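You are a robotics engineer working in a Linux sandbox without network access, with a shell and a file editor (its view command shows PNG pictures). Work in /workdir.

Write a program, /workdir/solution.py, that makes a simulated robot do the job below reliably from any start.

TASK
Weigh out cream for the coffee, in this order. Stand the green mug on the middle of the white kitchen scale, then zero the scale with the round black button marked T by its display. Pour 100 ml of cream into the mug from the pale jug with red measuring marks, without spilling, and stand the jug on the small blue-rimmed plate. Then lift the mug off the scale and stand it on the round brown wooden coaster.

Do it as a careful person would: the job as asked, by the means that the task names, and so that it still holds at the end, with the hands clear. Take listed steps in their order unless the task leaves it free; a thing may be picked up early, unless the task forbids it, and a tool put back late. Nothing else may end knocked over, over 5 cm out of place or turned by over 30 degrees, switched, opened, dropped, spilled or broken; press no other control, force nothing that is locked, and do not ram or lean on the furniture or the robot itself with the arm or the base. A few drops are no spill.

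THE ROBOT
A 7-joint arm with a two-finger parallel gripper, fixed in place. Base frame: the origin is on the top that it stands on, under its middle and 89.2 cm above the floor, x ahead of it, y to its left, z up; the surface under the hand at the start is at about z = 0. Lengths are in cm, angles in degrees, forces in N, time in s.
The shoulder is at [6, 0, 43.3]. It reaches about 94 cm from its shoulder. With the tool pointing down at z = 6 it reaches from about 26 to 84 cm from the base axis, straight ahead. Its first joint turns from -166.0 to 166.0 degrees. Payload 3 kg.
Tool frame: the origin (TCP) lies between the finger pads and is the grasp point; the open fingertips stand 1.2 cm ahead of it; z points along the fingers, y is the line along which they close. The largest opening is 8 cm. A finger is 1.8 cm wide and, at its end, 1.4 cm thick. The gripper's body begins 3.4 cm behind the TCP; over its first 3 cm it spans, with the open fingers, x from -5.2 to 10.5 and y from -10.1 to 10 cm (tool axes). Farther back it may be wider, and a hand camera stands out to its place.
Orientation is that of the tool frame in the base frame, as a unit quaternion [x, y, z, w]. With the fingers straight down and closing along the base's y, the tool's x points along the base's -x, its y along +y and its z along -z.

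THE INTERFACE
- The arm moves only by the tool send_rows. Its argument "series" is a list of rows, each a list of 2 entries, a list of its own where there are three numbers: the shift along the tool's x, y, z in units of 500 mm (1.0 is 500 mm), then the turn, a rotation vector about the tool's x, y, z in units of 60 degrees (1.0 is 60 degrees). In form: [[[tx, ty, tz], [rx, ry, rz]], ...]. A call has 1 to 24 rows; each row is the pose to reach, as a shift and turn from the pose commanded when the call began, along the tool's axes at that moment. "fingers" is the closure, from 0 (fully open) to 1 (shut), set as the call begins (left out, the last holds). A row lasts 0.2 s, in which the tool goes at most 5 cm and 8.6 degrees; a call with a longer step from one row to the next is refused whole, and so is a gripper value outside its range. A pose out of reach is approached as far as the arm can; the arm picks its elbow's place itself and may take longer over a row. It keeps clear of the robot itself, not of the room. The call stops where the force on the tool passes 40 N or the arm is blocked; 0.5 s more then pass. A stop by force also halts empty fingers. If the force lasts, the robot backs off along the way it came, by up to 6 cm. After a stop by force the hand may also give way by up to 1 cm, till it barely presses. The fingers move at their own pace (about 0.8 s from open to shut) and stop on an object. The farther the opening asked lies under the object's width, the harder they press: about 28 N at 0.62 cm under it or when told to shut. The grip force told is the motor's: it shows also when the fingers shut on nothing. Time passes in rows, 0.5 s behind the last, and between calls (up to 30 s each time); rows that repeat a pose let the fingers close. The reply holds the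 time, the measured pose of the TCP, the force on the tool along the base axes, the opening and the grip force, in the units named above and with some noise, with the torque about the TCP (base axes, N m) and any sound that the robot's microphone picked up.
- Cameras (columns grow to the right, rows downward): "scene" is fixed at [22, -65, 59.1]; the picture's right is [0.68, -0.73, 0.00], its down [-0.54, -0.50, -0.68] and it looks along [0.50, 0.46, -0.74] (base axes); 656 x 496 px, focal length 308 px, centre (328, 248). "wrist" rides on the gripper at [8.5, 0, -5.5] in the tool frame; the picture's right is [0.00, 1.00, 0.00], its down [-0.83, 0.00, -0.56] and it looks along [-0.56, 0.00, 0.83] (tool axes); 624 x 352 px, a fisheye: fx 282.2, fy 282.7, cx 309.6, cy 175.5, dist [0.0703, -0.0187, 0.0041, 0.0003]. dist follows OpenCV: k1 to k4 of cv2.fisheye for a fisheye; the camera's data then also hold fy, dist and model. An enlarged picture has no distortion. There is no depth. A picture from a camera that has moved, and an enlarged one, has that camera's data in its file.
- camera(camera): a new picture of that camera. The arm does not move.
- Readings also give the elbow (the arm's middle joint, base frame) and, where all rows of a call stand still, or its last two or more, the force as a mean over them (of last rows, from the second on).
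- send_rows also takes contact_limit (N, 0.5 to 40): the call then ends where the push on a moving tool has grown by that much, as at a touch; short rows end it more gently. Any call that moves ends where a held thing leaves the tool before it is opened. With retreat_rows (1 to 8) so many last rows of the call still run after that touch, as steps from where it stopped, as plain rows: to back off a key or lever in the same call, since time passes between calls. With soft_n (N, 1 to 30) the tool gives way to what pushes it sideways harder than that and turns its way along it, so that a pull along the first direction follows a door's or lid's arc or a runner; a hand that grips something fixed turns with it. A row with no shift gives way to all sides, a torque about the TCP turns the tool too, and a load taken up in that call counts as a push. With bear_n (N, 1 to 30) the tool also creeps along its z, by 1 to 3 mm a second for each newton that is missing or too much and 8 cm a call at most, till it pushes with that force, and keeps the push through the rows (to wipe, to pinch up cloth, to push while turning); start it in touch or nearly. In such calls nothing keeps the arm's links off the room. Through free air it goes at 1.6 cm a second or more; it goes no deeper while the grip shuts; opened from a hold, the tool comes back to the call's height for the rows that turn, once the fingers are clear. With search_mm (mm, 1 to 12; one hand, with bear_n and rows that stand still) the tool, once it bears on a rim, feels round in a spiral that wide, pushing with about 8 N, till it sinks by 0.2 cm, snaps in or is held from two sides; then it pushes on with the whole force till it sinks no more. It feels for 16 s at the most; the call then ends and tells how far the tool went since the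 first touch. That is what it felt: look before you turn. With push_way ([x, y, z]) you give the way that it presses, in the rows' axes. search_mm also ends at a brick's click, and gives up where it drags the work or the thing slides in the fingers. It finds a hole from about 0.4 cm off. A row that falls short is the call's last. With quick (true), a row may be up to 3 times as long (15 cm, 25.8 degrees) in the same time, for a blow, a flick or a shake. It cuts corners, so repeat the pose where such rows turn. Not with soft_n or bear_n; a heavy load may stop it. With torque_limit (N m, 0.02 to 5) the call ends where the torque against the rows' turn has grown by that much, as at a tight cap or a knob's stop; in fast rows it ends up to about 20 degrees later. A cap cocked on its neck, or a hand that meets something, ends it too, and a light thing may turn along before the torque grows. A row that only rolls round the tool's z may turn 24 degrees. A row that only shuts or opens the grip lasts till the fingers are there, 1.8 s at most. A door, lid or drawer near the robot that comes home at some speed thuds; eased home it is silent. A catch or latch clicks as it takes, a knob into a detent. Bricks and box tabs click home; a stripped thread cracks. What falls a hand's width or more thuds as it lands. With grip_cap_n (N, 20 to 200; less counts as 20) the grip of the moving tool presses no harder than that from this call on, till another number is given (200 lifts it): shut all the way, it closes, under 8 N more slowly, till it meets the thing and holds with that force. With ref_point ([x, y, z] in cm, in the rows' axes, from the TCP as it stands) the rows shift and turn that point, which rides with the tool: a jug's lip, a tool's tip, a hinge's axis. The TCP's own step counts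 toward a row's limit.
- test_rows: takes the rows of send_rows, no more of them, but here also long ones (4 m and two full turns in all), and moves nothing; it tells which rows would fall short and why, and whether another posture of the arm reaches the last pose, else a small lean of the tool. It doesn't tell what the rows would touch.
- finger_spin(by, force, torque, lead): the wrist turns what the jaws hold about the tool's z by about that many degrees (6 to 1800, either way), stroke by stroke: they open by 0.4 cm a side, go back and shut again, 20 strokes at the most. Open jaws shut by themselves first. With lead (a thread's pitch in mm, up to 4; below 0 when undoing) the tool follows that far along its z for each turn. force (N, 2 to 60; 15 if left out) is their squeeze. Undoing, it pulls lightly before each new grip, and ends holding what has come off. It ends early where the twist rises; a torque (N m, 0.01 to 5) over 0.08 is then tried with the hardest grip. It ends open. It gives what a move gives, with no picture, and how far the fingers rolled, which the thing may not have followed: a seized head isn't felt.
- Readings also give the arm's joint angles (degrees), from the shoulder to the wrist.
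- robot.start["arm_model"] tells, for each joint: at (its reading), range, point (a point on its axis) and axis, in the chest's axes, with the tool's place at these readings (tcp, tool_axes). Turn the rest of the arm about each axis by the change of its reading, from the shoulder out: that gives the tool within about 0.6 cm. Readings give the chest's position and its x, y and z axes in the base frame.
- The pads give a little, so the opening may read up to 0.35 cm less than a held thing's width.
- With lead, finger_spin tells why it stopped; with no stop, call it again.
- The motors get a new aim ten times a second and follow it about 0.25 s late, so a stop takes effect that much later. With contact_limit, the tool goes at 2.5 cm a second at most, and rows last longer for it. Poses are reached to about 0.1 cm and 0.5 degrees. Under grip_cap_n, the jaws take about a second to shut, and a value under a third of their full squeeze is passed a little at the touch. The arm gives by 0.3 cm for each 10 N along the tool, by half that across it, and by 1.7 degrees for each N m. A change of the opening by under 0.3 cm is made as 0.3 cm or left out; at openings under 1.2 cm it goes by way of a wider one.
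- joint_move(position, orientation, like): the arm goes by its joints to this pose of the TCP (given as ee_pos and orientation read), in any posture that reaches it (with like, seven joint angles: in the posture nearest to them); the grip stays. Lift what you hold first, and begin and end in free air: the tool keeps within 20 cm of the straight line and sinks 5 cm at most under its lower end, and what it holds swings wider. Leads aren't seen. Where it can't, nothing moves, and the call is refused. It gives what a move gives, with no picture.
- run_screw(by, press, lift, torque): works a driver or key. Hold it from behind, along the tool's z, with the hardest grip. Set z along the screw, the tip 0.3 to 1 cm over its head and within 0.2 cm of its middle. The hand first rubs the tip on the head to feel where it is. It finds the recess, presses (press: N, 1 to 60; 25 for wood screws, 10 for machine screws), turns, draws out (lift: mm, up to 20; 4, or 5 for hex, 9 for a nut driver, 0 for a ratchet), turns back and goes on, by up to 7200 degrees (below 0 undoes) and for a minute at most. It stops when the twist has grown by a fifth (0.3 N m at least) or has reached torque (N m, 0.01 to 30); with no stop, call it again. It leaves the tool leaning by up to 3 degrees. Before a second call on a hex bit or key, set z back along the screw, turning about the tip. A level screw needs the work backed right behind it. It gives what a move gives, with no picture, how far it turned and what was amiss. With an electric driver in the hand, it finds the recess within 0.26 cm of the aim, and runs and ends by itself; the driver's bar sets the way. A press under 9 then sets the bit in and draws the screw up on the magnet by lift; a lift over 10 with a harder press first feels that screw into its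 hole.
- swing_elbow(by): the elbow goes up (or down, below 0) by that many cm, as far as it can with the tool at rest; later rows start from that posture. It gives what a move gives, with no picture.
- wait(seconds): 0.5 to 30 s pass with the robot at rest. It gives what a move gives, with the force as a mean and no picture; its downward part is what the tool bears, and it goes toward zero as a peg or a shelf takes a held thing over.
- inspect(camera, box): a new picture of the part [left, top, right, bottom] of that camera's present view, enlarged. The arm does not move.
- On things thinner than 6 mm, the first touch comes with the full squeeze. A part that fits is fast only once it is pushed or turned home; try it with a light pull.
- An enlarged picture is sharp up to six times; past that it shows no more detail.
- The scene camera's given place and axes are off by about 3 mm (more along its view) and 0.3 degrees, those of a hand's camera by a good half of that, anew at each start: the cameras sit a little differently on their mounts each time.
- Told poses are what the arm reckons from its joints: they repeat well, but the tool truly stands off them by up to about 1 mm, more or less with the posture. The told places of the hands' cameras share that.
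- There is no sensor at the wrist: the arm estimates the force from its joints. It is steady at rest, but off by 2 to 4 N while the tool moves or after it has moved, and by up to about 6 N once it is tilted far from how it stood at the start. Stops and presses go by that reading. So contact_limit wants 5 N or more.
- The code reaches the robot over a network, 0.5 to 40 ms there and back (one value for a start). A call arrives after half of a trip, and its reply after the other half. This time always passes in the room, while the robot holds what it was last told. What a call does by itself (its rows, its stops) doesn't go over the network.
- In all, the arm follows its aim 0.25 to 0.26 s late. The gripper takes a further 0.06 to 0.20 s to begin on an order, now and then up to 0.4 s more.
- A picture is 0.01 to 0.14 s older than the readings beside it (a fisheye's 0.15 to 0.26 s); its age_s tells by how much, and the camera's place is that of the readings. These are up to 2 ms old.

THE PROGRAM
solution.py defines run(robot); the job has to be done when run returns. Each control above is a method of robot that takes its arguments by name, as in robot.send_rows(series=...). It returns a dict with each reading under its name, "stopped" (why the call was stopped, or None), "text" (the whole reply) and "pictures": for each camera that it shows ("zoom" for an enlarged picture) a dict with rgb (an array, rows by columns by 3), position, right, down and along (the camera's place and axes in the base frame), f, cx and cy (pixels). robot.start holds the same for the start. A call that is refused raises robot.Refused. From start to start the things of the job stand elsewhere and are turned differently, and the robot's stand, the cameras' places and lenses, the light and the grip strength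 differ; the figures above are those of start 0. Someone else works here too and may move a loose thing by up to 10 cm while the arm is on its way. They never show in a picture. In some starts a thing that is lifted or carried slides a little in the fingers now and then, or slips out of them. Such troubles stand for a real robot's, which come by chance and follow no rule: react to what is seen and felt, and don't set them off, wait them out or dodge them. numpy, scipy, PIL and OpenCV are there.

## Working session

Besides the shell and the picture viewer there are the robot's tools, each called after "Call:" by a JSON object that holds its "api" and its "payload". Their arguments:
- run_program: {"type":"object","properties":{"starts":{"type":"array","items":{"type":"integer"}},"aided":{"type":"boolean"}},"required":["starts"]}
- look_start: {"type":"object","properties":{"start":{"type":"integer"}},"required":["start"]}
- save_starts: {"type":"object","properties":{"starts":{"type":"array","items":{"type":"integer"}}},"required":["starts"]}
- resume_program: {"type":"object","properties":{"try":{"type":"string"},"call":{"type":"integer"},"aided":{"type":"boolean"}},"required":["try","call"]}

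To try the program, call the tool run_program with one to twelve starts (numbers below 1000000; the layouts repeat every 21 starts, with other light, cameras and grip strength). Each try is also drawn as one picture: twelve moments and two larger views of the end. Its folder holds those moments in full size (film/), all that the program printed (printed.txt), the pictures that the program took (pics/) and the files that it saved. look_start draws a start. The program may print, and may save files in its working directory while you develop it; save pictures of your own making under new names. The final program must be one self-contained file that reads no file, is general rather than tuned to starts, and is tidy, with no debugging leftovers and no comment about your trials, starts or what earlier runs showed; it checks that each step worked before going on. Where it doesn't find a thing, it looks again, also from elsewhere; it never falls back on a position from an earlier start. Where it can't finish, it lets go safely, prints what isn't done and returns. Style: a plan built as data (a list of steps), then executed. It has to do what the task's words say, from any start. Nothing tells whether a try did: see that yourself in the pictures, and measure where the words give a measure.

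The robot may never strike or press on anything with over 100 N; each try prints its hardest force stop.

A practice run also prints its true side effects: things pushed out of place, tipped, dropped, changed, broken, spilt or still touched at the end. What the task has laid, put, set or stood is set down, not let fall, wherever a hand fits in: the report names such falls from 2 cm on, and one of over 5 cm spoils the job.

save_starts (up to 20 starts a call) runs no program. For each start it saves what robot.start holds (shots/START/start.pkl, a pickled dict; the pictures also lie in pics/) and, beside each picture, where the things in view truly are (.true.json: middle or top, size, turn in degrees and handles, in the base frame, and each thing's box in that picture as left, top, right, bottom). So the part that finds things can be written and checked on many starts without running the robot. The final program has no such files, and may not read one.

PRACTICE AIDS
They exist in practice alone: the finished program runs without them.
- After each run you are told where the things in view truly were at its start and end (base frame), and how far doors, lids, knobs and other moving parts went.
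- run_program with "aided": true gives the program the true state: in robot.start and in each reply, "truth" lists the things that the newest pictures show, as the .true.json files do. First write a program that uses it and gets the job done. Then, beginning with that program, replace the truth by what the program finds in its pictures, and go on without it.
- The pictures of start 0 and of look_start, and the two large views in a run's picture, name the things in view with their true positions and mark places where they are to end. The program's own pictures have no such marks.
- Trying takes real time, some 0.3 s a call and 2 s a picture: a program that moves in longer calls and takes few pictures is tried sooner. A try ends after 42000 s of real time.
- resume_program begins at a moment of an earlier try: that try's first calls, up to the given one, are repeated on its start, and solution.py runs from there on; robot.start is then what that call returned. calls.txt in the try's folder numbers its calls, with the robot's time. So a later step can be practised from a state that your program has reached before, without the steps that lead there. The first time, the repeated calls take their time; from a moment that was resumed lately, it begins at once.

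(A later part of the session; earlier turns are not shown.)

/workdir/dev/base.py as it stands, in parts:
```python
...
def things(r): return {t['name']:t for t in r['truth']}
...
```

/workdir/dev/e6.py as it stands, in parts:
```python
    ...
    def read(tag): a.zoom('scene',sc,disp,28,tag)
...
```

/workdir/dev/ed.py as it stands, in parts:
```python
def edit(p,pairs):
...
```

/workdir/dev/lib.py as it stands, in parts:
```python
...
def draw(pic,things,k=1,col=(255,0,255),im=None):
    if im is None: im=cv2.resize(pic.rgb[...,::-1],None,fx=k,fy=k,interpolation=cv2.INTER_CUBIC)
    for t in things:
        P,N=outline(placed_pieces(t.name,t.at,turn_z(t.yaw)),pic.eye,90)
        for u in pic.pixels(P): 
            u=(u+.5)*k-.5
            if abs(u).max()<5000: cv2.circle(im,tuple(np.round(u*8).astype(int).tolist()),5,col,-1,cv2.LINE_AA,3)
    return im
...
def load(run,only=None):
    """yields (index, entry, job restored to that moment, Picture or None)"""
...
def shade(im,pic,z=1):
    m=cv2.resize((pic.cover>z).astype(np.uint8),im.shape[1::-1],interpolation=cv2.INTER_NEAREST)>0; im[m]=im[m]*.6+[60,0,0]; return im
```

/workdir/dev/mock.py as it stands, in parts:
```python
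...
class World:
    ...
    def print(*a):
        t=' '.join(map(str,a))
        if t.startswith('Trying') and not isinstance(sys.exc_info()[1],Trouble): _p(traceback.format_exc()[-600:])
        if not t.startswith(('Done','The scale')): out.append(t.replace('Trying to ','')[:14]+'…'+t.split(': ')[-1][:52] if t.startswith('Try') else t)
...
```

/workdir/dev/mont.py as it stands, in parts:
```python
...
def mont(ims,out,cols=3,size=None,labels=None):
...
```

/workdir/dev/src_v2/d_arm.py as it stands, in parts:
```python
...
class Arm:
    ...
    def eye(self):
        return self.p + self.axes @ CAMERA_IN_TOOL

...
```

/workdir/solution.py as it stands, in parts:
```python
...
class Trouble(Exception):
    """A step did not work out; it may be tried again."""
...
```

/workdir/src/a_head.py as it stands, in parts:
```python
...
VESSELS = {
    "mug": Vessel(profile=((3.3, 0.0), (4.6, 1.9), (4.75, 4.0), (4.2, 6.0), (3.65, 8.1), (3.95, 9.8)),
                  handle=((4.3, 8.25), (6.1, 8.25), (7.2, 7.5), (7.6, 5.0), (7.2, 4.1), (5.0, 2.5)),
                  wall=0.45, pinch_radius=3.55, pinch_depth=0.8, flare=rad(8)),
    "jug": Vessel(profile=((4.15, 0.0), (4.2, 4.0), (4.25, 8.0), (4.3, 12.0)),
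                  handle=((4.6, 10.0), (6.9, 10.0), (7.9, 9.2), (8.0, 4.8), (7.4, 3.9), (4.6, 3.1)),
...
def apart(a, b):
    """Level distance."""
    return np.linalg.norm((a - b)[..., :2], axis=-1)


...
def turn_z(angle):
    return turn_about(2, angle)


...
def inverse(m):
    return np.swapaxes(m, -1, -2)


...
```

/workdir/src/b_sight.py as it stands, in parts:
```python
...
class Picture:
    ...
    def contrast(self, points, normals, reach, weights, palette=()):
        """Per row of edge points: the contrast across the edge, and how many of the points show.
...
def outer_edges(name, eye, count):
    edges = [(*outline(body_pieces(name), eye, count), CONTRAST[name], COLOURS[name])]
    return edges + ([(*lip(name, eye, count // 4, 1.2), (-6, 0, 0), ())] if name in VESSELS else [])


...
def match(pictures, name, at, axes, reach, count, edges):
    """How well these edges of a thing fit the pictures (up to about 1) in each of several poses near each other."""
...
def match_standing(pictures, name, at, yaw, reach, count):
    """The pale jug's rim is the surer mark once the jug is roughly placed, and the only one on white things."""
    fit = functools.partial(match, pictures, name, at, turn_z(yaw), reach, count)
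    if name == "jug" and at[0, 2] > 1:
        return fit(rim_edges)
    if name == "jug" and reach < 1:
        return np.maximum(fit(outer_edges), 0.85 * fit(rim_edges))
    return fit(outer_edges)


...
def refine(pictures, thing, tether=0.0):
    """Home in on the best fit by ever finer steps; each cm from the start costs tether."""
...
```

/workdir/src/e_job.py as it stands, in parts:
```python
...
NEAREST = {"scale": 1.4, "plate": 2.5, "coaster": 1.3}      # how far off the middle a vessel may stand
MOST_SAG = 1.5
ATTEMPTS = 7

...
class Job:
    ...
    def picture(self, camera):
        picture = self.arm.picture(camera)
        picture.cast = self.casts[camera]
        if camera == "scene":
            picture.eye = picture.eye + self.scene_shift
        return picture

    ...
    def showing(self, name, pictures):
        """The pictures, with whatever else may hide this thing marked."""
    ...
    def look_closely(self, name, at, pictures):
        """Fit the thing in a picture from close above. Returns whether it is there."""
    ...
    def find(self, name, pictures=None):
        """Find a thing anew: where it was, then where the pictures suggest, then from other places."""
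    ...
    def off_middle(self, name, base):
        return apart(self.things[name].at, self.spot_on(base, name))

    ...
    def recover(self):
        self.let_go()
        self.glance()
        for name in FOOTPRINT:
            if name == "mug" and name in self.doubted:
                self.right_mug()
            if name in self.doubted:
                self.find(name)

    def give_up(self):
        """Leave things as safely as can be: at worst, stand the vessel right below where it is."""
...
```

```bash
cd /workdir && cat src/d_arm.py dev/hooks.py dev/view.py dev/ed.py; ls runs/023_start231 runs/023_start231/pics
```

```text
# ---------------------------------------------------------------------------------------------
# The robot: motions and pictures
# ---------------------------------------------------------------------------------------------

WIDE, AJAR, SHUT = 0.58, 0.7, 1.0       # closures: 3.4 and 2.4 cm open, and pinching


@dataclass
class Frame:
    """A frame that rides with the tool: where it is now, and the tool's place and axes in it."""
    key: np.ndarray
    offset: np.ndarray
    grip: np.ndarray


class Arm:
    def __init__(self, robot):
        self.robot, self.model = robot, ArmModel(robot.start)
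        self.lens = Picture(robot.start["pictures"]["wrist"])
        self.scene_lens = Picture(robot.start["pictures"]["scene"])
        self.note(robot.start)
        self.aim = self.p, self.axes

    def note(self, reply):
        self.p, self.axes = np.array(reply["ee_pos"]), Rotation.from_quat(reply["orientation"]).as_matrix()
        self.q, self.gap, self.time = rad(reply["joint angles"]), reply["finger_gap"], reply["time_s"]
        return reply

    def wait(self, seconds):
        return self.note(self.robot.wait(seconds=seconds))

    def fingers(self, closure):
        for _ in range(4):          # a jolt stops the call, and the fingers with it
            if not self.note(self.robot.send_rows(series=[[[0, 0, 0], [0, 0, 0]]] * 4, fingers=closure))["stopped"]:
                return
            self.aim = self.p, self.axes
        raise Trouble("the fingers do not move freely")

    @property
    def pinches_wall(self):
        return 0.12 < self.gap < 1.05

    @property
    def eye(self):
        return self.p + self.axes @ CAMERA_IN_TOOL

    def rows(self, p, axes):
        """The poses as rows from the pose last commanded."""
        shifts = (p - self.aim[0]) @ self.aim[1] / 50
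        turns = Rotation.from_matrix(self.aim[1].T @ axes).as_rotvec(degrees=True) / 60
        return np.stack([shifts, turns], 1).tolist()

    def glide(self, frame, goal, pace=2.5, eased=True, **options):
        """Take the frame to the goal key at up to pace cm a row. Returns why it stopped short, if it did."""
        start = frame.key
        p, axes = tool_pose(start + np.linspace(0, 1, 9)[:, None] * (goal - start), frame.offset, frame.grip)
        # Whatever the tool is off the start of the path fades out along it.
        off, askew = self.aim[0] - p[0], Rotation.from_matrix(self.aim[1] @ axes[0].T).as_rotvec()
        length = np.linalg.norm(np.diff(p, axis=0), axis=1).sum() + np.linalg.norm(off)
        turn = np.linalg.norm((goal - start)[3:]) + np.linalg.norm(askew)
        effort = max(length / pace, turn / rad(min(2.5 * pace, 8)))
        calls = int(effort / 15) + 1
        for call in range(calls):
            t = np.linspace(0, 1, max(int(1.55 * effort / calls) + 1, 3) + 1)[1:]
            t = (call + (t * t * (3 - 2 * t) if eased else t)) / calls
            p, axes = tool_pose(start + t[:, None] * (goal - start), frame.offset, frame.grip)
            p, axes = p + np.outer(1 - t, off), Rotation.from_rotvec(np.outer(1 - t, askew)).as_matrix() @ axes
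            reply = self.note(self.robot.send_rows(series=self.rows(p, axes), **options))
            frame.key, self.aim = start + t[-1] * (goal - start), (p[-1], axes[-1])
            if reply["stopped"] or np.linalg.norm(self.p - p[-1]) > 0.8:
                self.aim = self.p, self.axes
                frame.key = self.measured_key(frame)
                return reply["stopped"] or "the arm fell short"
        return None

    def feel(self, frame, goal, force):
        """Creep to the goal until the push has grown by force. Returns whether it has."""
        return bool(self.glide(frame, goal, 0.14, eased=False, contact_limit=force))

    def measured_key(self, frame):
        """Where the readings put the frame."""
        axes = self.axes @ frame.grip.T
        yaw = frame.key[3] + wrap(bearing(axes[:, 1]) - np.pi / 2 - frame.key[3])
        return key(self.p - axes @ frame.offset, yaw, np.arctan2(-axes[2, 0], axes[2, 2]))

    def follow(self, frame, keys, pace=2.5):
        for goal in keys:
            stopped = self.glide(frame, goal, pace)
            if stopped:
                raise Trouble(f"a move was cut short ({stopped})")

    def can_follow(self, frame, keys):
        """Ask the robot whether it would get along the keys."""
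        legs = np.vstack([frame.key, keys])
        marks = np.append(0, np.cumsum(np.abs(np.diff(legs, axis=0)) @ [1, 1, 1, 20, 20] + 1e-6))
        dense = np.stack([np.interp(np.linspace(0, marks[-1], 25)[1:], marks, column) for column in legs.T], 1)
        rows = self.rows(*tool_pose(dense, frame.offset, frame.grip))
        return not self.robot.test_rows(series=rows).get("would fall short")

    def travel(self, options, obstacles):
        """Go through free air to where the cheapest option begins that can be reached."""
        options = options.best(12)
        for i, goal in enumerate(options.first_q):
            way = self.model.transit(self.q, goal, obstacles)
            try:
                for q in way or []:
                    p, axes = (pose[0] for pose in self.model.forward(q[None])[:2])
                    reply = self.note(self.robot.joint_move(position=p.tolist(), like=np.degrees(q).tolist(),
                                                            orientation=Rotation.from_matrix(axes).as_quat().tolist()))
                    self.aim = (self.p, self.axes) if reply["stopped"] else (p, axes)
                    if reply["stopped"]:
                        raise Trouble(f"a free move was cut short ({reply['stopped']})")
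            except self.robot.Refused:
                continue
            if way:
                return options[[i]], Frame(options.paths[0][i, 0], options.offset[i], options.grip[i])
        raise NoWay("the arm finds no way there")

    def own_pieces(self, camera):
        """The parts of the robot that can hide things from this camera."""
        model, state = self.model, self.model.forward(self.q[None])
        centres, radii = model.all_balls(state) if camera == "scene" else model.link_balls(state, UPPER_ARM_BALLS)
        pieces = [centre + radius * BALL for centre, radius in zip(centres[0], radii)]
        pieces += [np.vstack([ring(rounding, z, (length, width)) for z in (bottom, min(top, 90))]) + [x, y, 0]
                   for x, y, _, length, width, rounding, bottom, top in STAND]
        for side in (-1, 1):
            finger = [(x, side * (self.gap / 2 + y), z) for x in (-1.1, 1.1)
                      for y, z in ((-0.1, 1.3), (1.6, 1.3), (-0.1, -0.9), (3.2, -3.4), (1.0, -3.4))]
            pieces.append(self.p + np.array(finger) @ self.axes.T)
        palm = [(x, y, -3.3) for x in (-2.2, 2.2) for y in (-10.3, 0, 10.3)]
        return pieces + [self.p + np.array(half) @ self.axes.T for half in (palm[:2] + palm[3:5], palm[1:3] + palm[4:])]

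    def picture(self, camera):
        reply = self.robot.camera(camera=camera)
        return Picture(reply["pictures"][camera]).behind(self.own_pieces(camera))

    def close_up(self, camera, points):
        """An enlarged picture of the points, or None if they are out of the camera's view."""
        lens = self.scene_lens
        if camera == "wrist":
            lens = self.lens
            lens.eye, lens.axes = self.eye, self.axes @ CAMERA_AXES
        pixels = lens.pixels(points)
        middle, half = (pixels.max(0) + pixels.min(0)) / 2, max(0.6 * np.ptp(pixels, axis=0).max(), 30)
        if (middle < 5).any() or (middle > lens.size - 5).any():
            return None
        box = np.clip([middle - half, middle + half], 0, lens.size).astype(int).ravel().tolist()
        reply = self.robot.inspect(camera=camera, box=box)
        return Picture(reply["pictures"]["zoom"]).behind(self.own_pieces(camera))

# ---- development hooks ----
import pickle, time, traceback, sys
NOTES=[]; _print=print
def print(*a,**k):
    t=' '.join(map(str,a)); NOTES.append(t)
    if t.startswith('Trying') and not isinstance(sys.exc_info()[1],Trouble): NOTES.append(traceback.format_exc())
    if t.startswith(('Trying','Not done','The scale shows','   real')): _print(t[:160])
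LOG=[]; TRUTH={}; RAW={}
NAMES={'green mug':'mug','pitcher of cream':'jug','used side plate':'plate','birch coaster':'coaster'}
def truth_things(tr):
    T={}
    for t in tr:
        y=rad(t.get('yaw',0))
        if t['name'] in NAMES:
            n=NAMES[t['name']]; off={'mug':1.75,'jug':2.15}.get(n,0)
            T[n]=Thing(n,np.array([*t['centre'][:2],t['foot_top_z'][0]])-off*heading(y),y,t['tilt'])
        if t['name']=='kitchen scale pan': T['scale']=Thing('scale',np.array([*t['top'][:2],0])-1.8*heading(y+np.pi/2),y)
    return T
class Spy:
    def __init__(s,r): s.r=r; s.start=r.start; s.Refused=r.Refused; s.job=None; s.lastd=(None,0); s.lasth=None; s.see(r.start); s.t=0
    def see(s,rep):
        for n,t in truth_things(rep.get('truth') or []).items():
            h=s.job.hold.name if getattr(s,'job',None) and s.job.hold else None
            if n in TRUTH and n!=h and apart(t.at,TRUTH[n].at)>.8 and n!=getattr(s,'lasth',None): print('   [truth] %s moved'%n,TRUTH[n].at.round(1),'->',t.at.round(1),'yaw %.0f->%.0f'%tuple(np.degrees([TRUTH[n].yaw,t.yaw])),'tilt',t.score,'t',rep.get('time_s'),'tcp',rep.get('ee_pos'))
            TRUTH[n]=t
        j=getattr(s,'job',None)
        if j and j.hold and 'ee_pos' in rep:
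            for t in rep.get('truth') or []:
                if NAMES.get(t['name'])==j.hold.name:
                    n=j.hold.name; ax=Rotation.from_quat(rep['orientation']).as_matrix()@j.hold.grip.T; at=np.array(rep['ee_pos'])-ax@j.hold.offset
                    d=(np.array(t['centre'])-at)@ax-({'mug':1.75,'jug':2.15}[n]*heading(j.hold.handle)+VESSELS[n].height/2*UP)
                    old=s.lastd
                    if old[0] is not j.hold or np.abs(d-old[1]).max()>.3: print('   [hang]',n,d.round(1),'tilt',t['tilt'],'of %.0f'%np.degrees(np.arccos(min(1,ax[2,2]))),'z %.1f'%at[2],'gap',rep['finger_gap'],rep['finger_force'],'t',rep['time_s']); s.lastd=(j.hold,d)
    def __getattr__(s,name):
        def call(**kw):
            w0=time.time()
            try: rep=getattr(s.r,name)(**kw)
            except s.Refused as e: print('   [refused]',name,e); raise
            s.see(rep); j=s.job; s.t=rep.get('time_s',s.t)
            if j and j.hold: s.lasth=j.hold.name
            elif name=='joint_move': s.lasth=None
            if rep.get('stopped') and 'as much as was asked' not in rep['stopped']: print('   [stopped]',name,rep['stopped'],'t',s.t)
            if name=='test_rows' and rep.get('would fall short'): print('   [test]',rep['text'][:300])
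            for w in ('out of reach','heard'):
                if name!='test_rows' and w in rep['text']: i=rep['text'].index(w); print('   [%s]'%name,rep['text'][i:i+100].split('\n')[0],'t',s.t)
            fr=[f.name for f in traceback.extract_stack()[:-1]]; fr=fr[len(fr)-fr[::-1].index('_run'):] if '_run' in fr else fr
            LOG.append(dict(wall=time.time()-w0,call=name,kw={k:v for k,v in kw.items() if k!='series'},rep={k:(v if k!='pictures' else {c:{a:b for a,b in p.items() if a!='rgb'} for c,p in v.items()}) for k,v in rep.items() if k!='text'},stack=fr,things=copy.deepcopy({n:vars(t) for n,t in j.things.items()}) if j else {},hold=copy.deepcopy(vars(j.hold)) if j and j.hold else None,shift=j.scene_shift if j else 0,truth={n:vars(t) for n,t in TRUTH.items()}))
            return rep
        return call
_init=Job.__init__
def init(self,robot): _init(self,robot); robot.job=self
Job.__init__=init
def err(n,t):
    if n not in TRUTH: return ''
    return 'err %.2f dz %.1f yaw %.0f'%(apart(t.at,TRUTH[n].at),t.at[2]-TRUTH[n].at[2],np.degrees(wrap(t.yaw-TRUTH[n].yaw)) if n not in DISCS else 0)
def wrapm(name,after):
    f=getattr(Job,name)
    def g(self,*a,**k):
        r=None
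        try: r=f(self,*a,**k); return r
        finally: after(self,r,*a)
    g.__name__=name; setattr(Job,name,g)
wrapm('look_closely',lambda s,r,n,at,p:print('   look',n,r,*(('%.2f'%s.things[n].score,err(n,s.things[n])) if r else (at.round(0),)),'t',s.arm.time))
wrapm('pinpoint',lambda s,r,n,w,l=0:print('   pin',n,'%.2f'%LAST[0],err(n,s.things[n])))
LAST=[0,0]; _refine=refine; _sag=sag
def refine(*a):
    r=_refine(*a); LAST[0]=r.score; return r
def sag(*a):
    LAST[1]=_sag(*a); return LAST[1]
wrapm('reading',lambda s,r:print('   pour %.1f'%np.degrees(s.hold.key[4]),r,s.arm.time) if s.hold else None)
wrapm('read_from_above',lambda s,r:print('   display',r))
def _cg(s,r):
    n=s.hold.name; at,ax=s.held_pose()
    print('   grip',n,'gap',s.arm.gap,'sag %.1f/%.1f'%(LAST[1],s.hold.sag),*(('d',((TRUTH[n].at-at)@ax).round(2),'tilt',TRUTH[n].score,'yaw %.0f'%np.degrees(wrap(TRUTH[n].yaw-s.hold.key[3]-s.hold.handle))) if n in TRUTH else ()),'t',s.arm.time)
wrapm('check_grip',_cg)
_run=run
_run.__code__=_run.__code__.replace(co_name='_run')
def run(robot):
    t0=time.time(); spy=Spy(robot)
    try: _run(spy)
    except Exception as e: NOTES.append(traceback.format_exc()); _print('CRASH',repr(e)[:150],traceback.extract_tb(e.__traceback__)[-1].lineno)
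    print('   real %.0f s, cpu %.0f s, sim %.0f s, calls %d'%(time.time()-t0,time.process_time(),spy.t,len(LOG)))
    pickle.dump((dict(robot.start),LOG),open('log.pkl','wb')); open('notes.txt','w').write('\n'.join(NOTES))
exec(open('/workdir/dev/lib.py').read())
ims=[];lab=[]
for a in sys.argv[1:]:
    run,k=a.split('/')
    for i,e,j,pic in load(run,lambda i,e:i==int(k)):
        im=draw(pic,[t for t in e['T'].values() if not(j.hold and j.hold.name==t.name)])
        if j.hold:
            at,ax=j.held_pose(); P,N=outline(placed_pieces(j.hold.name,at,ax@turn_z(j.hold.handle)),pic.eye,90)
            for u in pic.pixels(P): cv2.circle(im,tuple(np.round(u).astype(int).tolist()),1,(0,0,255),-1)
        ims.append(im); lab.append(a)
mont(ims,'/workdir/dev/m.png',2,(560,316),lab)
def edit(p,pairs):
    p='/workdir/'+p; s=open(p).read()
    for a,b in pairs:
        if isinstance(a,tuple):
            i=s.index(a[0]); j=s.index(a[1],i); s=s[:i]+b+s[j:]
        else:
            assert s.count(a)==1,(p,a,s.count(a)); s=s.replace(a,b)
    open(p,'w').write(s)
runs/023_start231:
calls.txt
film
film.png
log.pkl
notes.txt
pics
printed.txt
solution.py

runs/023_start231/pics:
000_scene.json
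000_scene.png
000_wrist.json
000_wrist.png
001_scene.json
001_scene.png
002_wrist.json
002_wrist.png
005_wrist.json
005_wrist.png
006_scene.json
006_scene.png
008_wrist.json
008_wrist.png
012_wrist.json
012_wrist.png
015_wrist.json
015_wrist.png
017_wrist.json
017_wrist.png
021_wrist.json
021_wrist.png
024_wrist.json
024_wrist.png
029_wrist.json
029_wrist.png
030_scene.json
030_scene.png
032_wrist.json
032_wrist.png
034_wrist.json
034_wrist.png
039_wrist.json
039_wrist.png
041_wrist.json
041_wrist.png
046_wrist.json
046_wrist.png
047_scene.json
047_scene.png
049_wrist.json
049_wrist.png
051_wrist.json
051_wrist.png
055_wrist.json
055_wrist.png
058_wrist.json
058_wrist.png
063_wrist.json
063_wrist.png
064_scene.json
064_scene.png
066_wrist.json
066_wrist.png
068_wrist.json
068_wrist.png
072_wrist.json
072_wrist.png
075_wrist.json
075_wrist.png
084_wrist.json
084_wrist.png
085_scene.json
085_scene.png
088_wrist.json
088_wrist.png
090_wrist.json
090_wrist.png
094_wrist.json
094_wrist.png
096_wrist.json
096_wrist.png
101_wrist.json
101_wrist.png
102_scene.json
102_scene.png
108_wrist.json
108_wrist.png
109_scene.json
109_scene.png
111_wrist.json
111_wrist.png
116_wrist.json
116_wrist.png
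125_wrist.json
125_wrist.png
127_wrist.json
127_wrist.png
128_scene.json
128_scene.png
131_wrist.json
131_wrist.png
132_scene.json
132_scene.png
141_wrist.json
141_wrist.png
```

```bash
cd /workdir && OPENBLAS_NUM_THREADS=1 python3 dev/view.py 23:231/34 23:231/39 23:231/41 23:231/75 23:231/58 23:231/47; cat dev/lib.py | head -60
```

```text
import sys,pickle,json,time,os,glob
sys.path.insert(0,'/workdir/dev'); from mont import mont
for _f in sorted(glob.glob('/workdir/src/[abc]_*.py')): exec(compile(open(_f).read(),_f,'exec'))
NAMES={'green mug':'mug','pitcher of cream':'jug','used side plate':'plate','birch coaster':'coaster'}
def truth_things(tr):
    T={}
    for t in tr:
        y=rad(t.get('yaw',0))
        if t['name'] in NAMES:
            n=NAMES[t['name']]; off={'mug':1.75,'jug':2.15}.get(n,0)
            T[n]=Thing(n,np.array([*t['centre'][:2],t['foot_top_z'][0]])-off*heading(y),y)
        if t['name']=='kitchen scale pan': T['scale']=Thing('scale',np.array([*t['top'][:2],0])-1.8*heading(y+np.pi/2),y)
    return T
def shot(s):
    st=pickle.load(open(f'/workdir/shots/{s}/start.pkl','rb'))
    tr=json.load(open(f'/workdir/shots/{s}/pics/000_scene.true.json'))['things']+json.load(open(f'/workdir/shots/{s}/pics/000_wrist.true.json'))['things']
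    return st,truth_things(tr)
def draw(pic,things,k=1,col=(255,0,255),im=None):
    if im is None: im=cv2.resize(pic.rgb[...,::-1],None,fx=k,fy=k,interpolation=cv2.INTER_CUBIC)
    for t in things:
        P,N=outline(placed_pieces(t.name,t.at,turn_z(t.yaw)),pic.eye,90)
        for u in pic.pixels(P): 
            u=(u+.5)*k-.5
            if abs(u).max()<5000: cv2.circle(im,tuple(np.round(u*8).astype(int).tolist()),5,col,-1,cv2.LINE_AA,3)
    return im
for _f in sorted(glob.glob('/workdir/src/[de]_*.py')): exec(compile(open(_f).read(),_f,'exec'))
class FakeRobot:
    Refused=type('Refused',(Exception,),{})
    def __init__(s,st): s.start=st
def load(run,only=None):
    """yields (index, entry, job restored to that moment, Picture or None)"""
    d=glob.glob('/workdir/runs/%03d_start%s'%(int(str(run).split(':')[0]),(str(run).split(':')+['*'])[1]))[0]; st,L=pickle.load(open(d+'/log.pkl','rb')); rep=st; files=iter(sorted(glob.glob(d+'/pics/*.png'))[2:])
    for i,e in enumerate(L):
        if 'ee_pos' in e['rep']: rep=e['rep']
        if not e['rep'].get('pictures'): continue
        list(e['rep']['pictures'].values())[0]['rgb']=cv2.imread(next(files))[...,::-1].copy()
        if only and not only(i,e): continue
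        j=Job(FakeRobot(st)); j.arm.note(rep); j.things.update({n:Thing(**t) for n,t in e['things'].items()}); j.hold=Hold(**{{'came_from':'way_back'}.get(k,k):v for k,v in e['hold'].items()}) if e['hold'] else None; j.scene_shift=e['shift']
        cam=e['kw']['camera']; pic=Picture(list(e['rep']['pictures'].values())[0]).behind(j.arm.own_pieces(cam))
        if cam=='scene': pic.eye=pic.eye+e['shift']
        e['T']={n:Thing(**t) for n,t in e['truth'].items()}; e['cam']=cam; e['zoom']=e['call']=='inspect'; e['tag']='/'.join(e['stack'][-5:-2])
        yield i,e,j,pic
def shade(im,pic,z=1):
    m=cv2.resize((pic.cover>z).astype(np.uint8),im.shape[1::-1],interpolation=cv2.INTER_NEAREST)>0; im[m]=im[m]*.6+[60,0,0]; return im
```

View /workdir/dev/m.png

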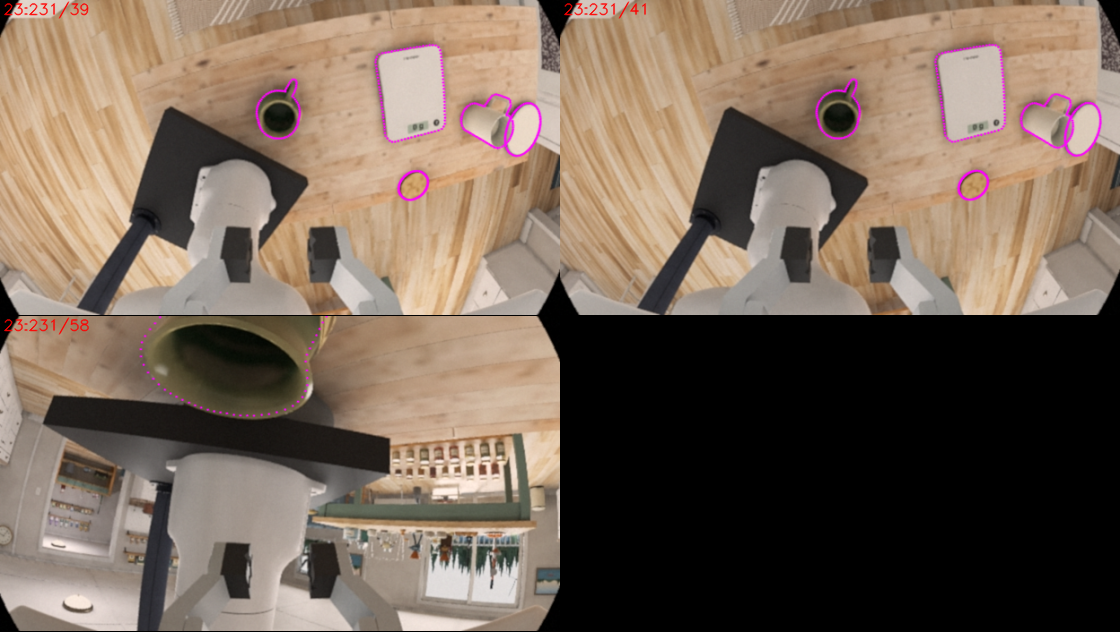

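```bash
cd /workdir && cat > dev/t25.py <<'E'
exec(open('/workdir/dev/lib.py').read())
ims=[];lab=[]
for i,e,j,pic in load(sys.argv[1],lambda i,e:'pick_up' in e['stack'] and e['kw'].get('camera')=='wrist'):
    if j.hold: continue
    n='mug'
    shown=j.showing(n,[pic]); f=refine(shown,j.things[n],0.15)
    parts=[]
    t=j.things[n]
    for points,normals,w,pal in outer_edges(n,(pic.eye-t.at)@turn_z(t.yaw),160):
        ax=turn_z(np.array([f.yaw])); c,s=shown[0].contrast(f.at[None,None]+points@inverse(ax),normals@inverse(ax),0.2,w,pal); parts.append((round(float(c[0]),1),int(s[0])))
    print(i,e['tag'],'%.2f'%f.score,parts)
    ims.append(shade(draw(pic,[f]),shown[0])); lab.append(str(i))
mont(ims[-6:],'/workdir/dev/m.png',2,(560,316),lab[-6:])
E
OPENBLAS_NUM_THREADS=1 python3 dev/t25.py 23:231
```

```text
16 carry_out/stand/pick_up 0.72 [(99.1, 135), (39.7, 40)]
18 carry_out/stand/pick_up -0.53 [(-102.0, 129), (1.5, 40)]
30 carry_out/stand/pick_up 0.49 [(33.7, 89), (39.5, 40)]
32 carry_out/stand/pick_up 0.20 [(29.5, 115), (6.8, 40)]
44 carry_out/stand/pick_up 0.53 [(37.6, 88), (39.5, 40)]
46 carry_out/stand/pick_up 0.17 [(30.4, 113), (-2.1, 40)]
58 carry_out/stand/pick_up 0.49 [(30.5, 87), (39.6, 40)]
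60 carry_out/stand/pick_up 0.17 [(22.2, 113), (6.6, 40)]
76 carry_out/stand/pick_up 0.46 [(27.2, 88), (39.4, 40)]
78 carry_out/stand/pick_up 0.22 [(28.1, 114), (7.7, 40)]
```

View /workdir/dev/m.png

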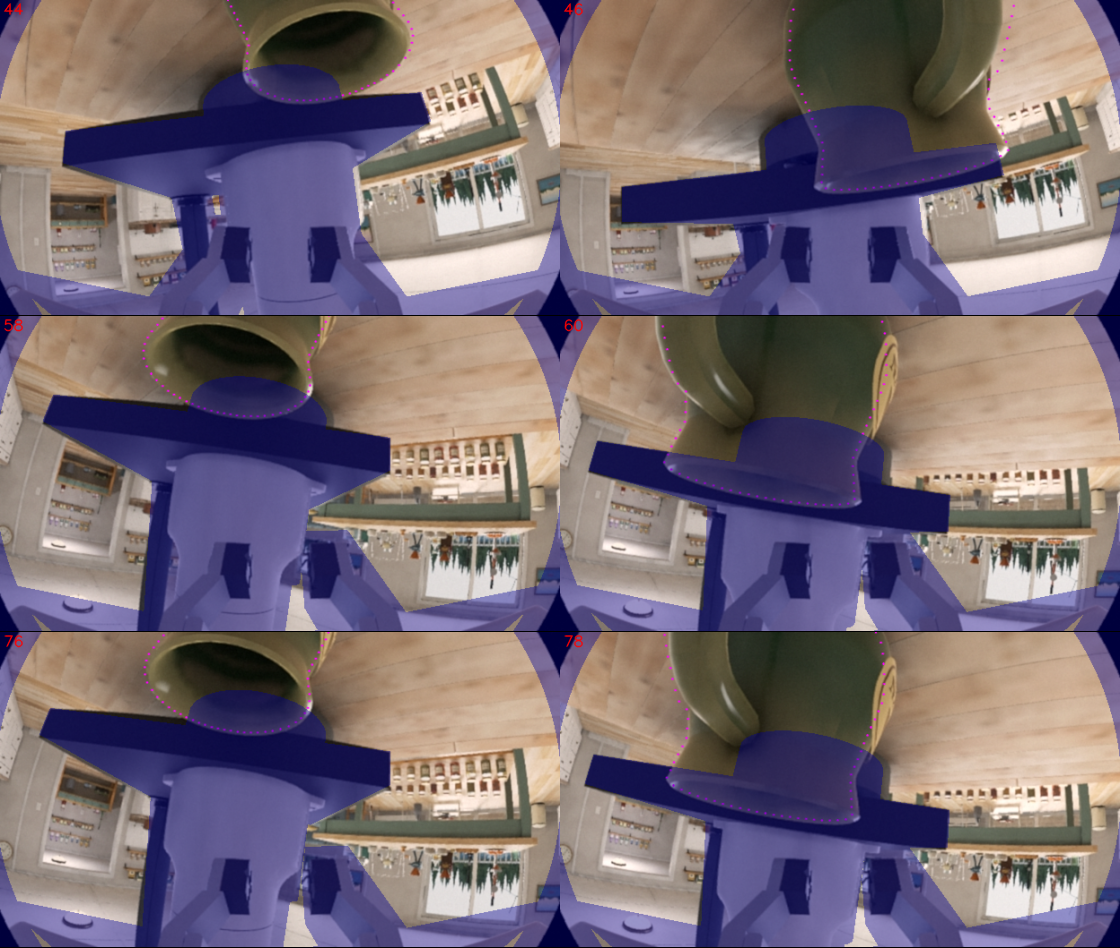

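```bash
cd /workdir && cat > dev/t26.py <<'E'
exec(open('/workdir/dev/lib.py').read())
import glob
for d in sorted(glob.glob('/workdir/runs/02[23]_start*')+glob.glob('/workdir/runs/01[5-8]_start*')):
    if not os.path.exists(d+'/log.pkl'): continue
    r=os.path.basename(d); run='%d:%s'%(int(r[:3]),r[9:])
    try:
      for i,e,j,pic in load(run,lambda i,e:'pick_up' in e['stack'] and e['kw'].get('camera')=='wrist' and not e['hold']):
        n=min(VESSELS,key=lambda n:apart(j.things[n].at,j.arm.p))
        t=j.things[n]; above=pic.eye[2]-t.at[2]-VESSELS[n].height
        if above>9: continue
        shown=j.showing(n,[pic]); f=refine(shown,t,0.15)
        s=match(shown,n,f.at[None],turn_z(np.array([f.yaw])),0.2,160,side_edges)[0] if n=='mug' else 0
        print(run,i,n,'above %.1f'%above,'score %.2f side %.2f'%(f.score,s),'err %.1f'%apart(t.at,e['T'][n].at) if n in e['T'] else '')
    except Exception as ex: print(run,'ERR',repr(ex)[:80])
E
OPENBLAS_NUM_THREADS=1 timeout 550 python3 dev/t26.py | sort -k5 -n | head -80
```

```text
23:231 32 mug above 1.4 score 0.20 side 0.51 err 0.2
23:231 46 mug above 1.4 score 0.17 side 0.52 err 0.3
23:231 60 mug above 1.4 score 0.17 side 0.50 err 0.1
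23:231 78 mug above 1.5 score 0.22 side 0.51 err 0.1
17:32 107 jug above 4.5 score 0.53 side 0.00 err 0.0
17:32 124 jug above 4.5 score 0.64 side 0.00 err 0.0
22:210 35 mug above 4.5 score 0.67 side 0.71 err 0.1
17:32 90 jug above 4.6 score 0.56 side 0.00 err 0.0
22:238 69 mug above 4.6 score 0.13 side 0.19 err 1.3
17:31 5 mug above 6.5 score 0.68 side 0.67 err 0.1
18:54 144 mug above 6.5 score 0.73 side 0.70 err 0.2
18:55 157 mug above 6.5 score 0.73 side 0.70 err 0.2
16:14 25 mug above 6.6 score 0.75 side 0.70 err 0.1
16:14 71 mug above 6.6 score 0.81 side 0.79 err 0.1
16:8 70 mug above 6.6 score 0.78 side 0.77 err 0.4
17:25 108 jug above 6.6 score 0.60 side 0.00 err 0.1
17:31 23 mug above 6.6 score 0.67 side 0.65 err 0.1
17:31 41 mug above 6.6 score 0.68 side 0.67 err 0.1
17:31 59 mug above 6.6 score 0.68 side 0.67 err 0.1
17:31 77 mug above 6.6 score 0.68 side 0.66 err 0.1
18:48 147 mug above 6.6 score 0.73 side 0.68 err 0.1
18:54 163 mug above 6.6 score 0.61 side 0.67 err 0.2
18:55 142 mug above 6.6 score 0.75 side 0.71 err 0.1
22:232 18 mug above 6.6 score -0.19 side -0.17 err 5.9
23:231 30 mug above 6.6 score 0.49 side 0.68 err 0.2
23:231 44 mug above 6.6 score 0.53 side 0.57 err 0.2
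23:231 58 mug above 6.6 score 0.49 side 0.63 err 0.2
23:231 76 mug above 6.6 score 0.46 side 0.61 err 0.2
16:12 25 mug above 8.4 score 0.66 side 0.60 err 0.2
16:4 5 mug above 8.4 score 0.67 side 0.66 err 0.3
17:25 22 mug above 8.4 score 0.74 side 0.72 err 0.2
17:25 5 mug above 8.4 score 0.75 side 0.71 err 0.0
17:25 73 mug above 8.4 score 0.76 side 0.75 err 0.2
17:29 22 mug above 8.4 score 0.69 side 0.71 err 0.0
17:29 33 mug above 8.4 score 0.68 side 0.68 err 0.3
17:29 5 mug above 8.4 score 0.68 side 0.70 err 0.2
17:29 50 mug above 8.4 score 0.67 side 0.68 err 0.2
17:29 67 mug above 8.4 score 0.69 side 0.70 err 0.0
17:30 124 jug above 8.4 score 0.64 side 0.00 err 0.0
17:32 22 mug above 8.4 score 0.77 side 0.78 err 0.2
17:32 39 mug above 8.4 score 0.77 side 0.77 err 0.3
17:32 5 mug above 8.4 score 0.78 side 0.78 err 0.3
17:32 73 mug above 8.4 score 0.78 side 0.79 err 0.3
17:4 40 mug above 8.4 score 0.71 side 0.73 err 0.1
17:4 74 mug above 8.4 score 0.72 side 0.72 err 0.1
17:7 117 jug above 8.4 score 0.66 side 0.00 err 0.3
17:8 30 mug above 8.4 score 0.71 side 0.78 err 0.2
17:8 5 mug above 8.4 score -0.19 side -0.46 err 7.1
17:8 64 mug above 8.4 score 0.72 side 0.78 err 0.2
17:8 81 mug above 8.4 score 0.67 side 0.74 err 0.3
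17:9 92 jug above 8.4 score 0.41 side 0.00 err 0.0
18:53 21 mug above 8.4 score 0.78 side 0.79 err 0.2
18:54 17 mug above 8.4 score 0.80 side 0.78 err 0.2
18:58 17 mug above 8.4 score 0.69 side 0.65 err 0.1
18:58 202 mug above 8.4 score 0.78 side 0.75 err 0.1
18:58 38 mug above 8.4 score 0.68 side 0.65 err 0.1
18:59 16 mug above 8.4 score 0.76 side 0.75 err 0.2
18:60 16 mug above 8.4 score 0.75 side 0.75 err 0.1
22:233 19 mug above 8.4 score 0.77 side 0.72 err 0.1
22:233 50 mug above 8.4 score 0.37 side 0.40 err 1.6
22:233 65 mug above 8.4 score 0.35 side 0.39 err 1.7
22:233 95 mug above 8.4 score -0.02 side -0.05 err 1.3
22:236 41 mug above 8.4 score 0.75 side 0.74 err 0.2
22:239 19 mug above 8.4 score 0.56 side 0.60 err 0.1
22:240 70 mug above 8.4 score 0.78 side 0.75 err 0.3
22:242 31 mug above 8.4 score 0.77 side 0.77 err 0.0
23:235 19 mug above 8.4 score 0.73 side 0.73 err 0.3
23:235 64 mug above 8.4 score 0.04 side -0.01 err 1.5
23:237 17 mug above 8.4 score 0.77 side 0.73 err 0.3
23:241 83 mug above 8.4 score 0.77 side 0.74 err 0.3
23:246 18 mug above 8.4 score -0.18 side -0.30 err 6.0
23:246 32 mug above 8.4 score 0.74 side 0.72 err 0.2
15:11 4 mug above 8.5 score 0.78 side 0.76 err 0.2
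15:12 4 mug above 8.5 score 0.81 side 0.78 err 0.2
15:14 4 mug above 8.5 score 0.79 side 0.79 err 0.1
15:15 5 mug above 8.5 score 0.66 side 0.67 err 0.4
15:17 4 mug above 8.5 score 0.76 side 0.74 err 0.1
15:18 4 mug above 8.5 score 0.75 side 0.74 err 0.3
15:2 4 mug above 8.5 score 0.74 side 0.72 err 0.1
15:4 5 mug above 8.5 score 0.67 side 0.67 err 0.4
```

```bash
cd /workdir && cat > /tmp/e.py <<'E'
exec(open('/workdir/dev/ed.py').read())
edit('src/b_sight.py',[
('''    """The pale jug's rim is the surer mark once the jug is roughly placed, and the only one on white things."""
    fit = functools.partial(match, pictures, name, at, turn_z(yaw), reach, count)
''','''    """The pale jug's rim is the surer mark once the jug is roughly placed, and the only one on white things."""
    fit = functools.partial(match, pictures, name, at, turn_z(yaw), reach, count)
    if name == "mug" and all(picture.eye[2] < at[0, 2] + VESSELS[name].height + 4 for picture in pictures):
        return fit(side_edges)
''')])
edit('src/e_job.py',[
('ATTEMPTS = 7','ATTEMPTS = 9'),
('''        self.find(name)
        if self.off_middle(name, base) > NEAREST[base]:
''','''        if not self.look_closely(name, self.things[name].at, []):
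            self.doubted.add(name)
            raise Trouble(f"the {name} is not to be seen standing on the {base}")
        if self.off_middle(name, base) > NEAREST[base]:
''')])
E
python3 /tmp/e.py && sh dev/build.sh && awk 'length>120{print FILENAME": "FNR}' solution.py; python3 -m pyflakes solution.py 2>&1 | head; python3 - <<'E'
import ast,re,collections
s=open('/workdir/solution.py').read(); t=ast.parse(s)
names=[n.name for n in ast.walk(t) if isinstance(n,(ast.FunctionDef,ast.ClassDef))]+[x.id for n in t.body if isinstance(n,ast.Assign) for tt in n.targets for x in ast.walk(tt) if isinstance(x,ast.Name)]
for n in set(names):
    if len(re.findall(r'\b'+n+r'\b',s))<2: print('unused',n)
E
OPENBLAS_NUM_THREADS=1 timeout 500 python3 dev/mock.py 0,1,23 2>&1 | tail -20
```

```text
1751 lines
python3.13: No module named pyflakes
unused __len__
unused __getitem__
0 OK  100 g, sim 166 cpu 7 [] []
1 OK  100 g, sim 175 cpu 8 [] []
23 OK  100 g, sim 179 cpu 13 [] []
```

```bash
cd /workdir && cp solution.py dev/solution_024.py && rm -rf dev/src_v3 && cp -r src dev/src_v3
```

```text
(no output)
```

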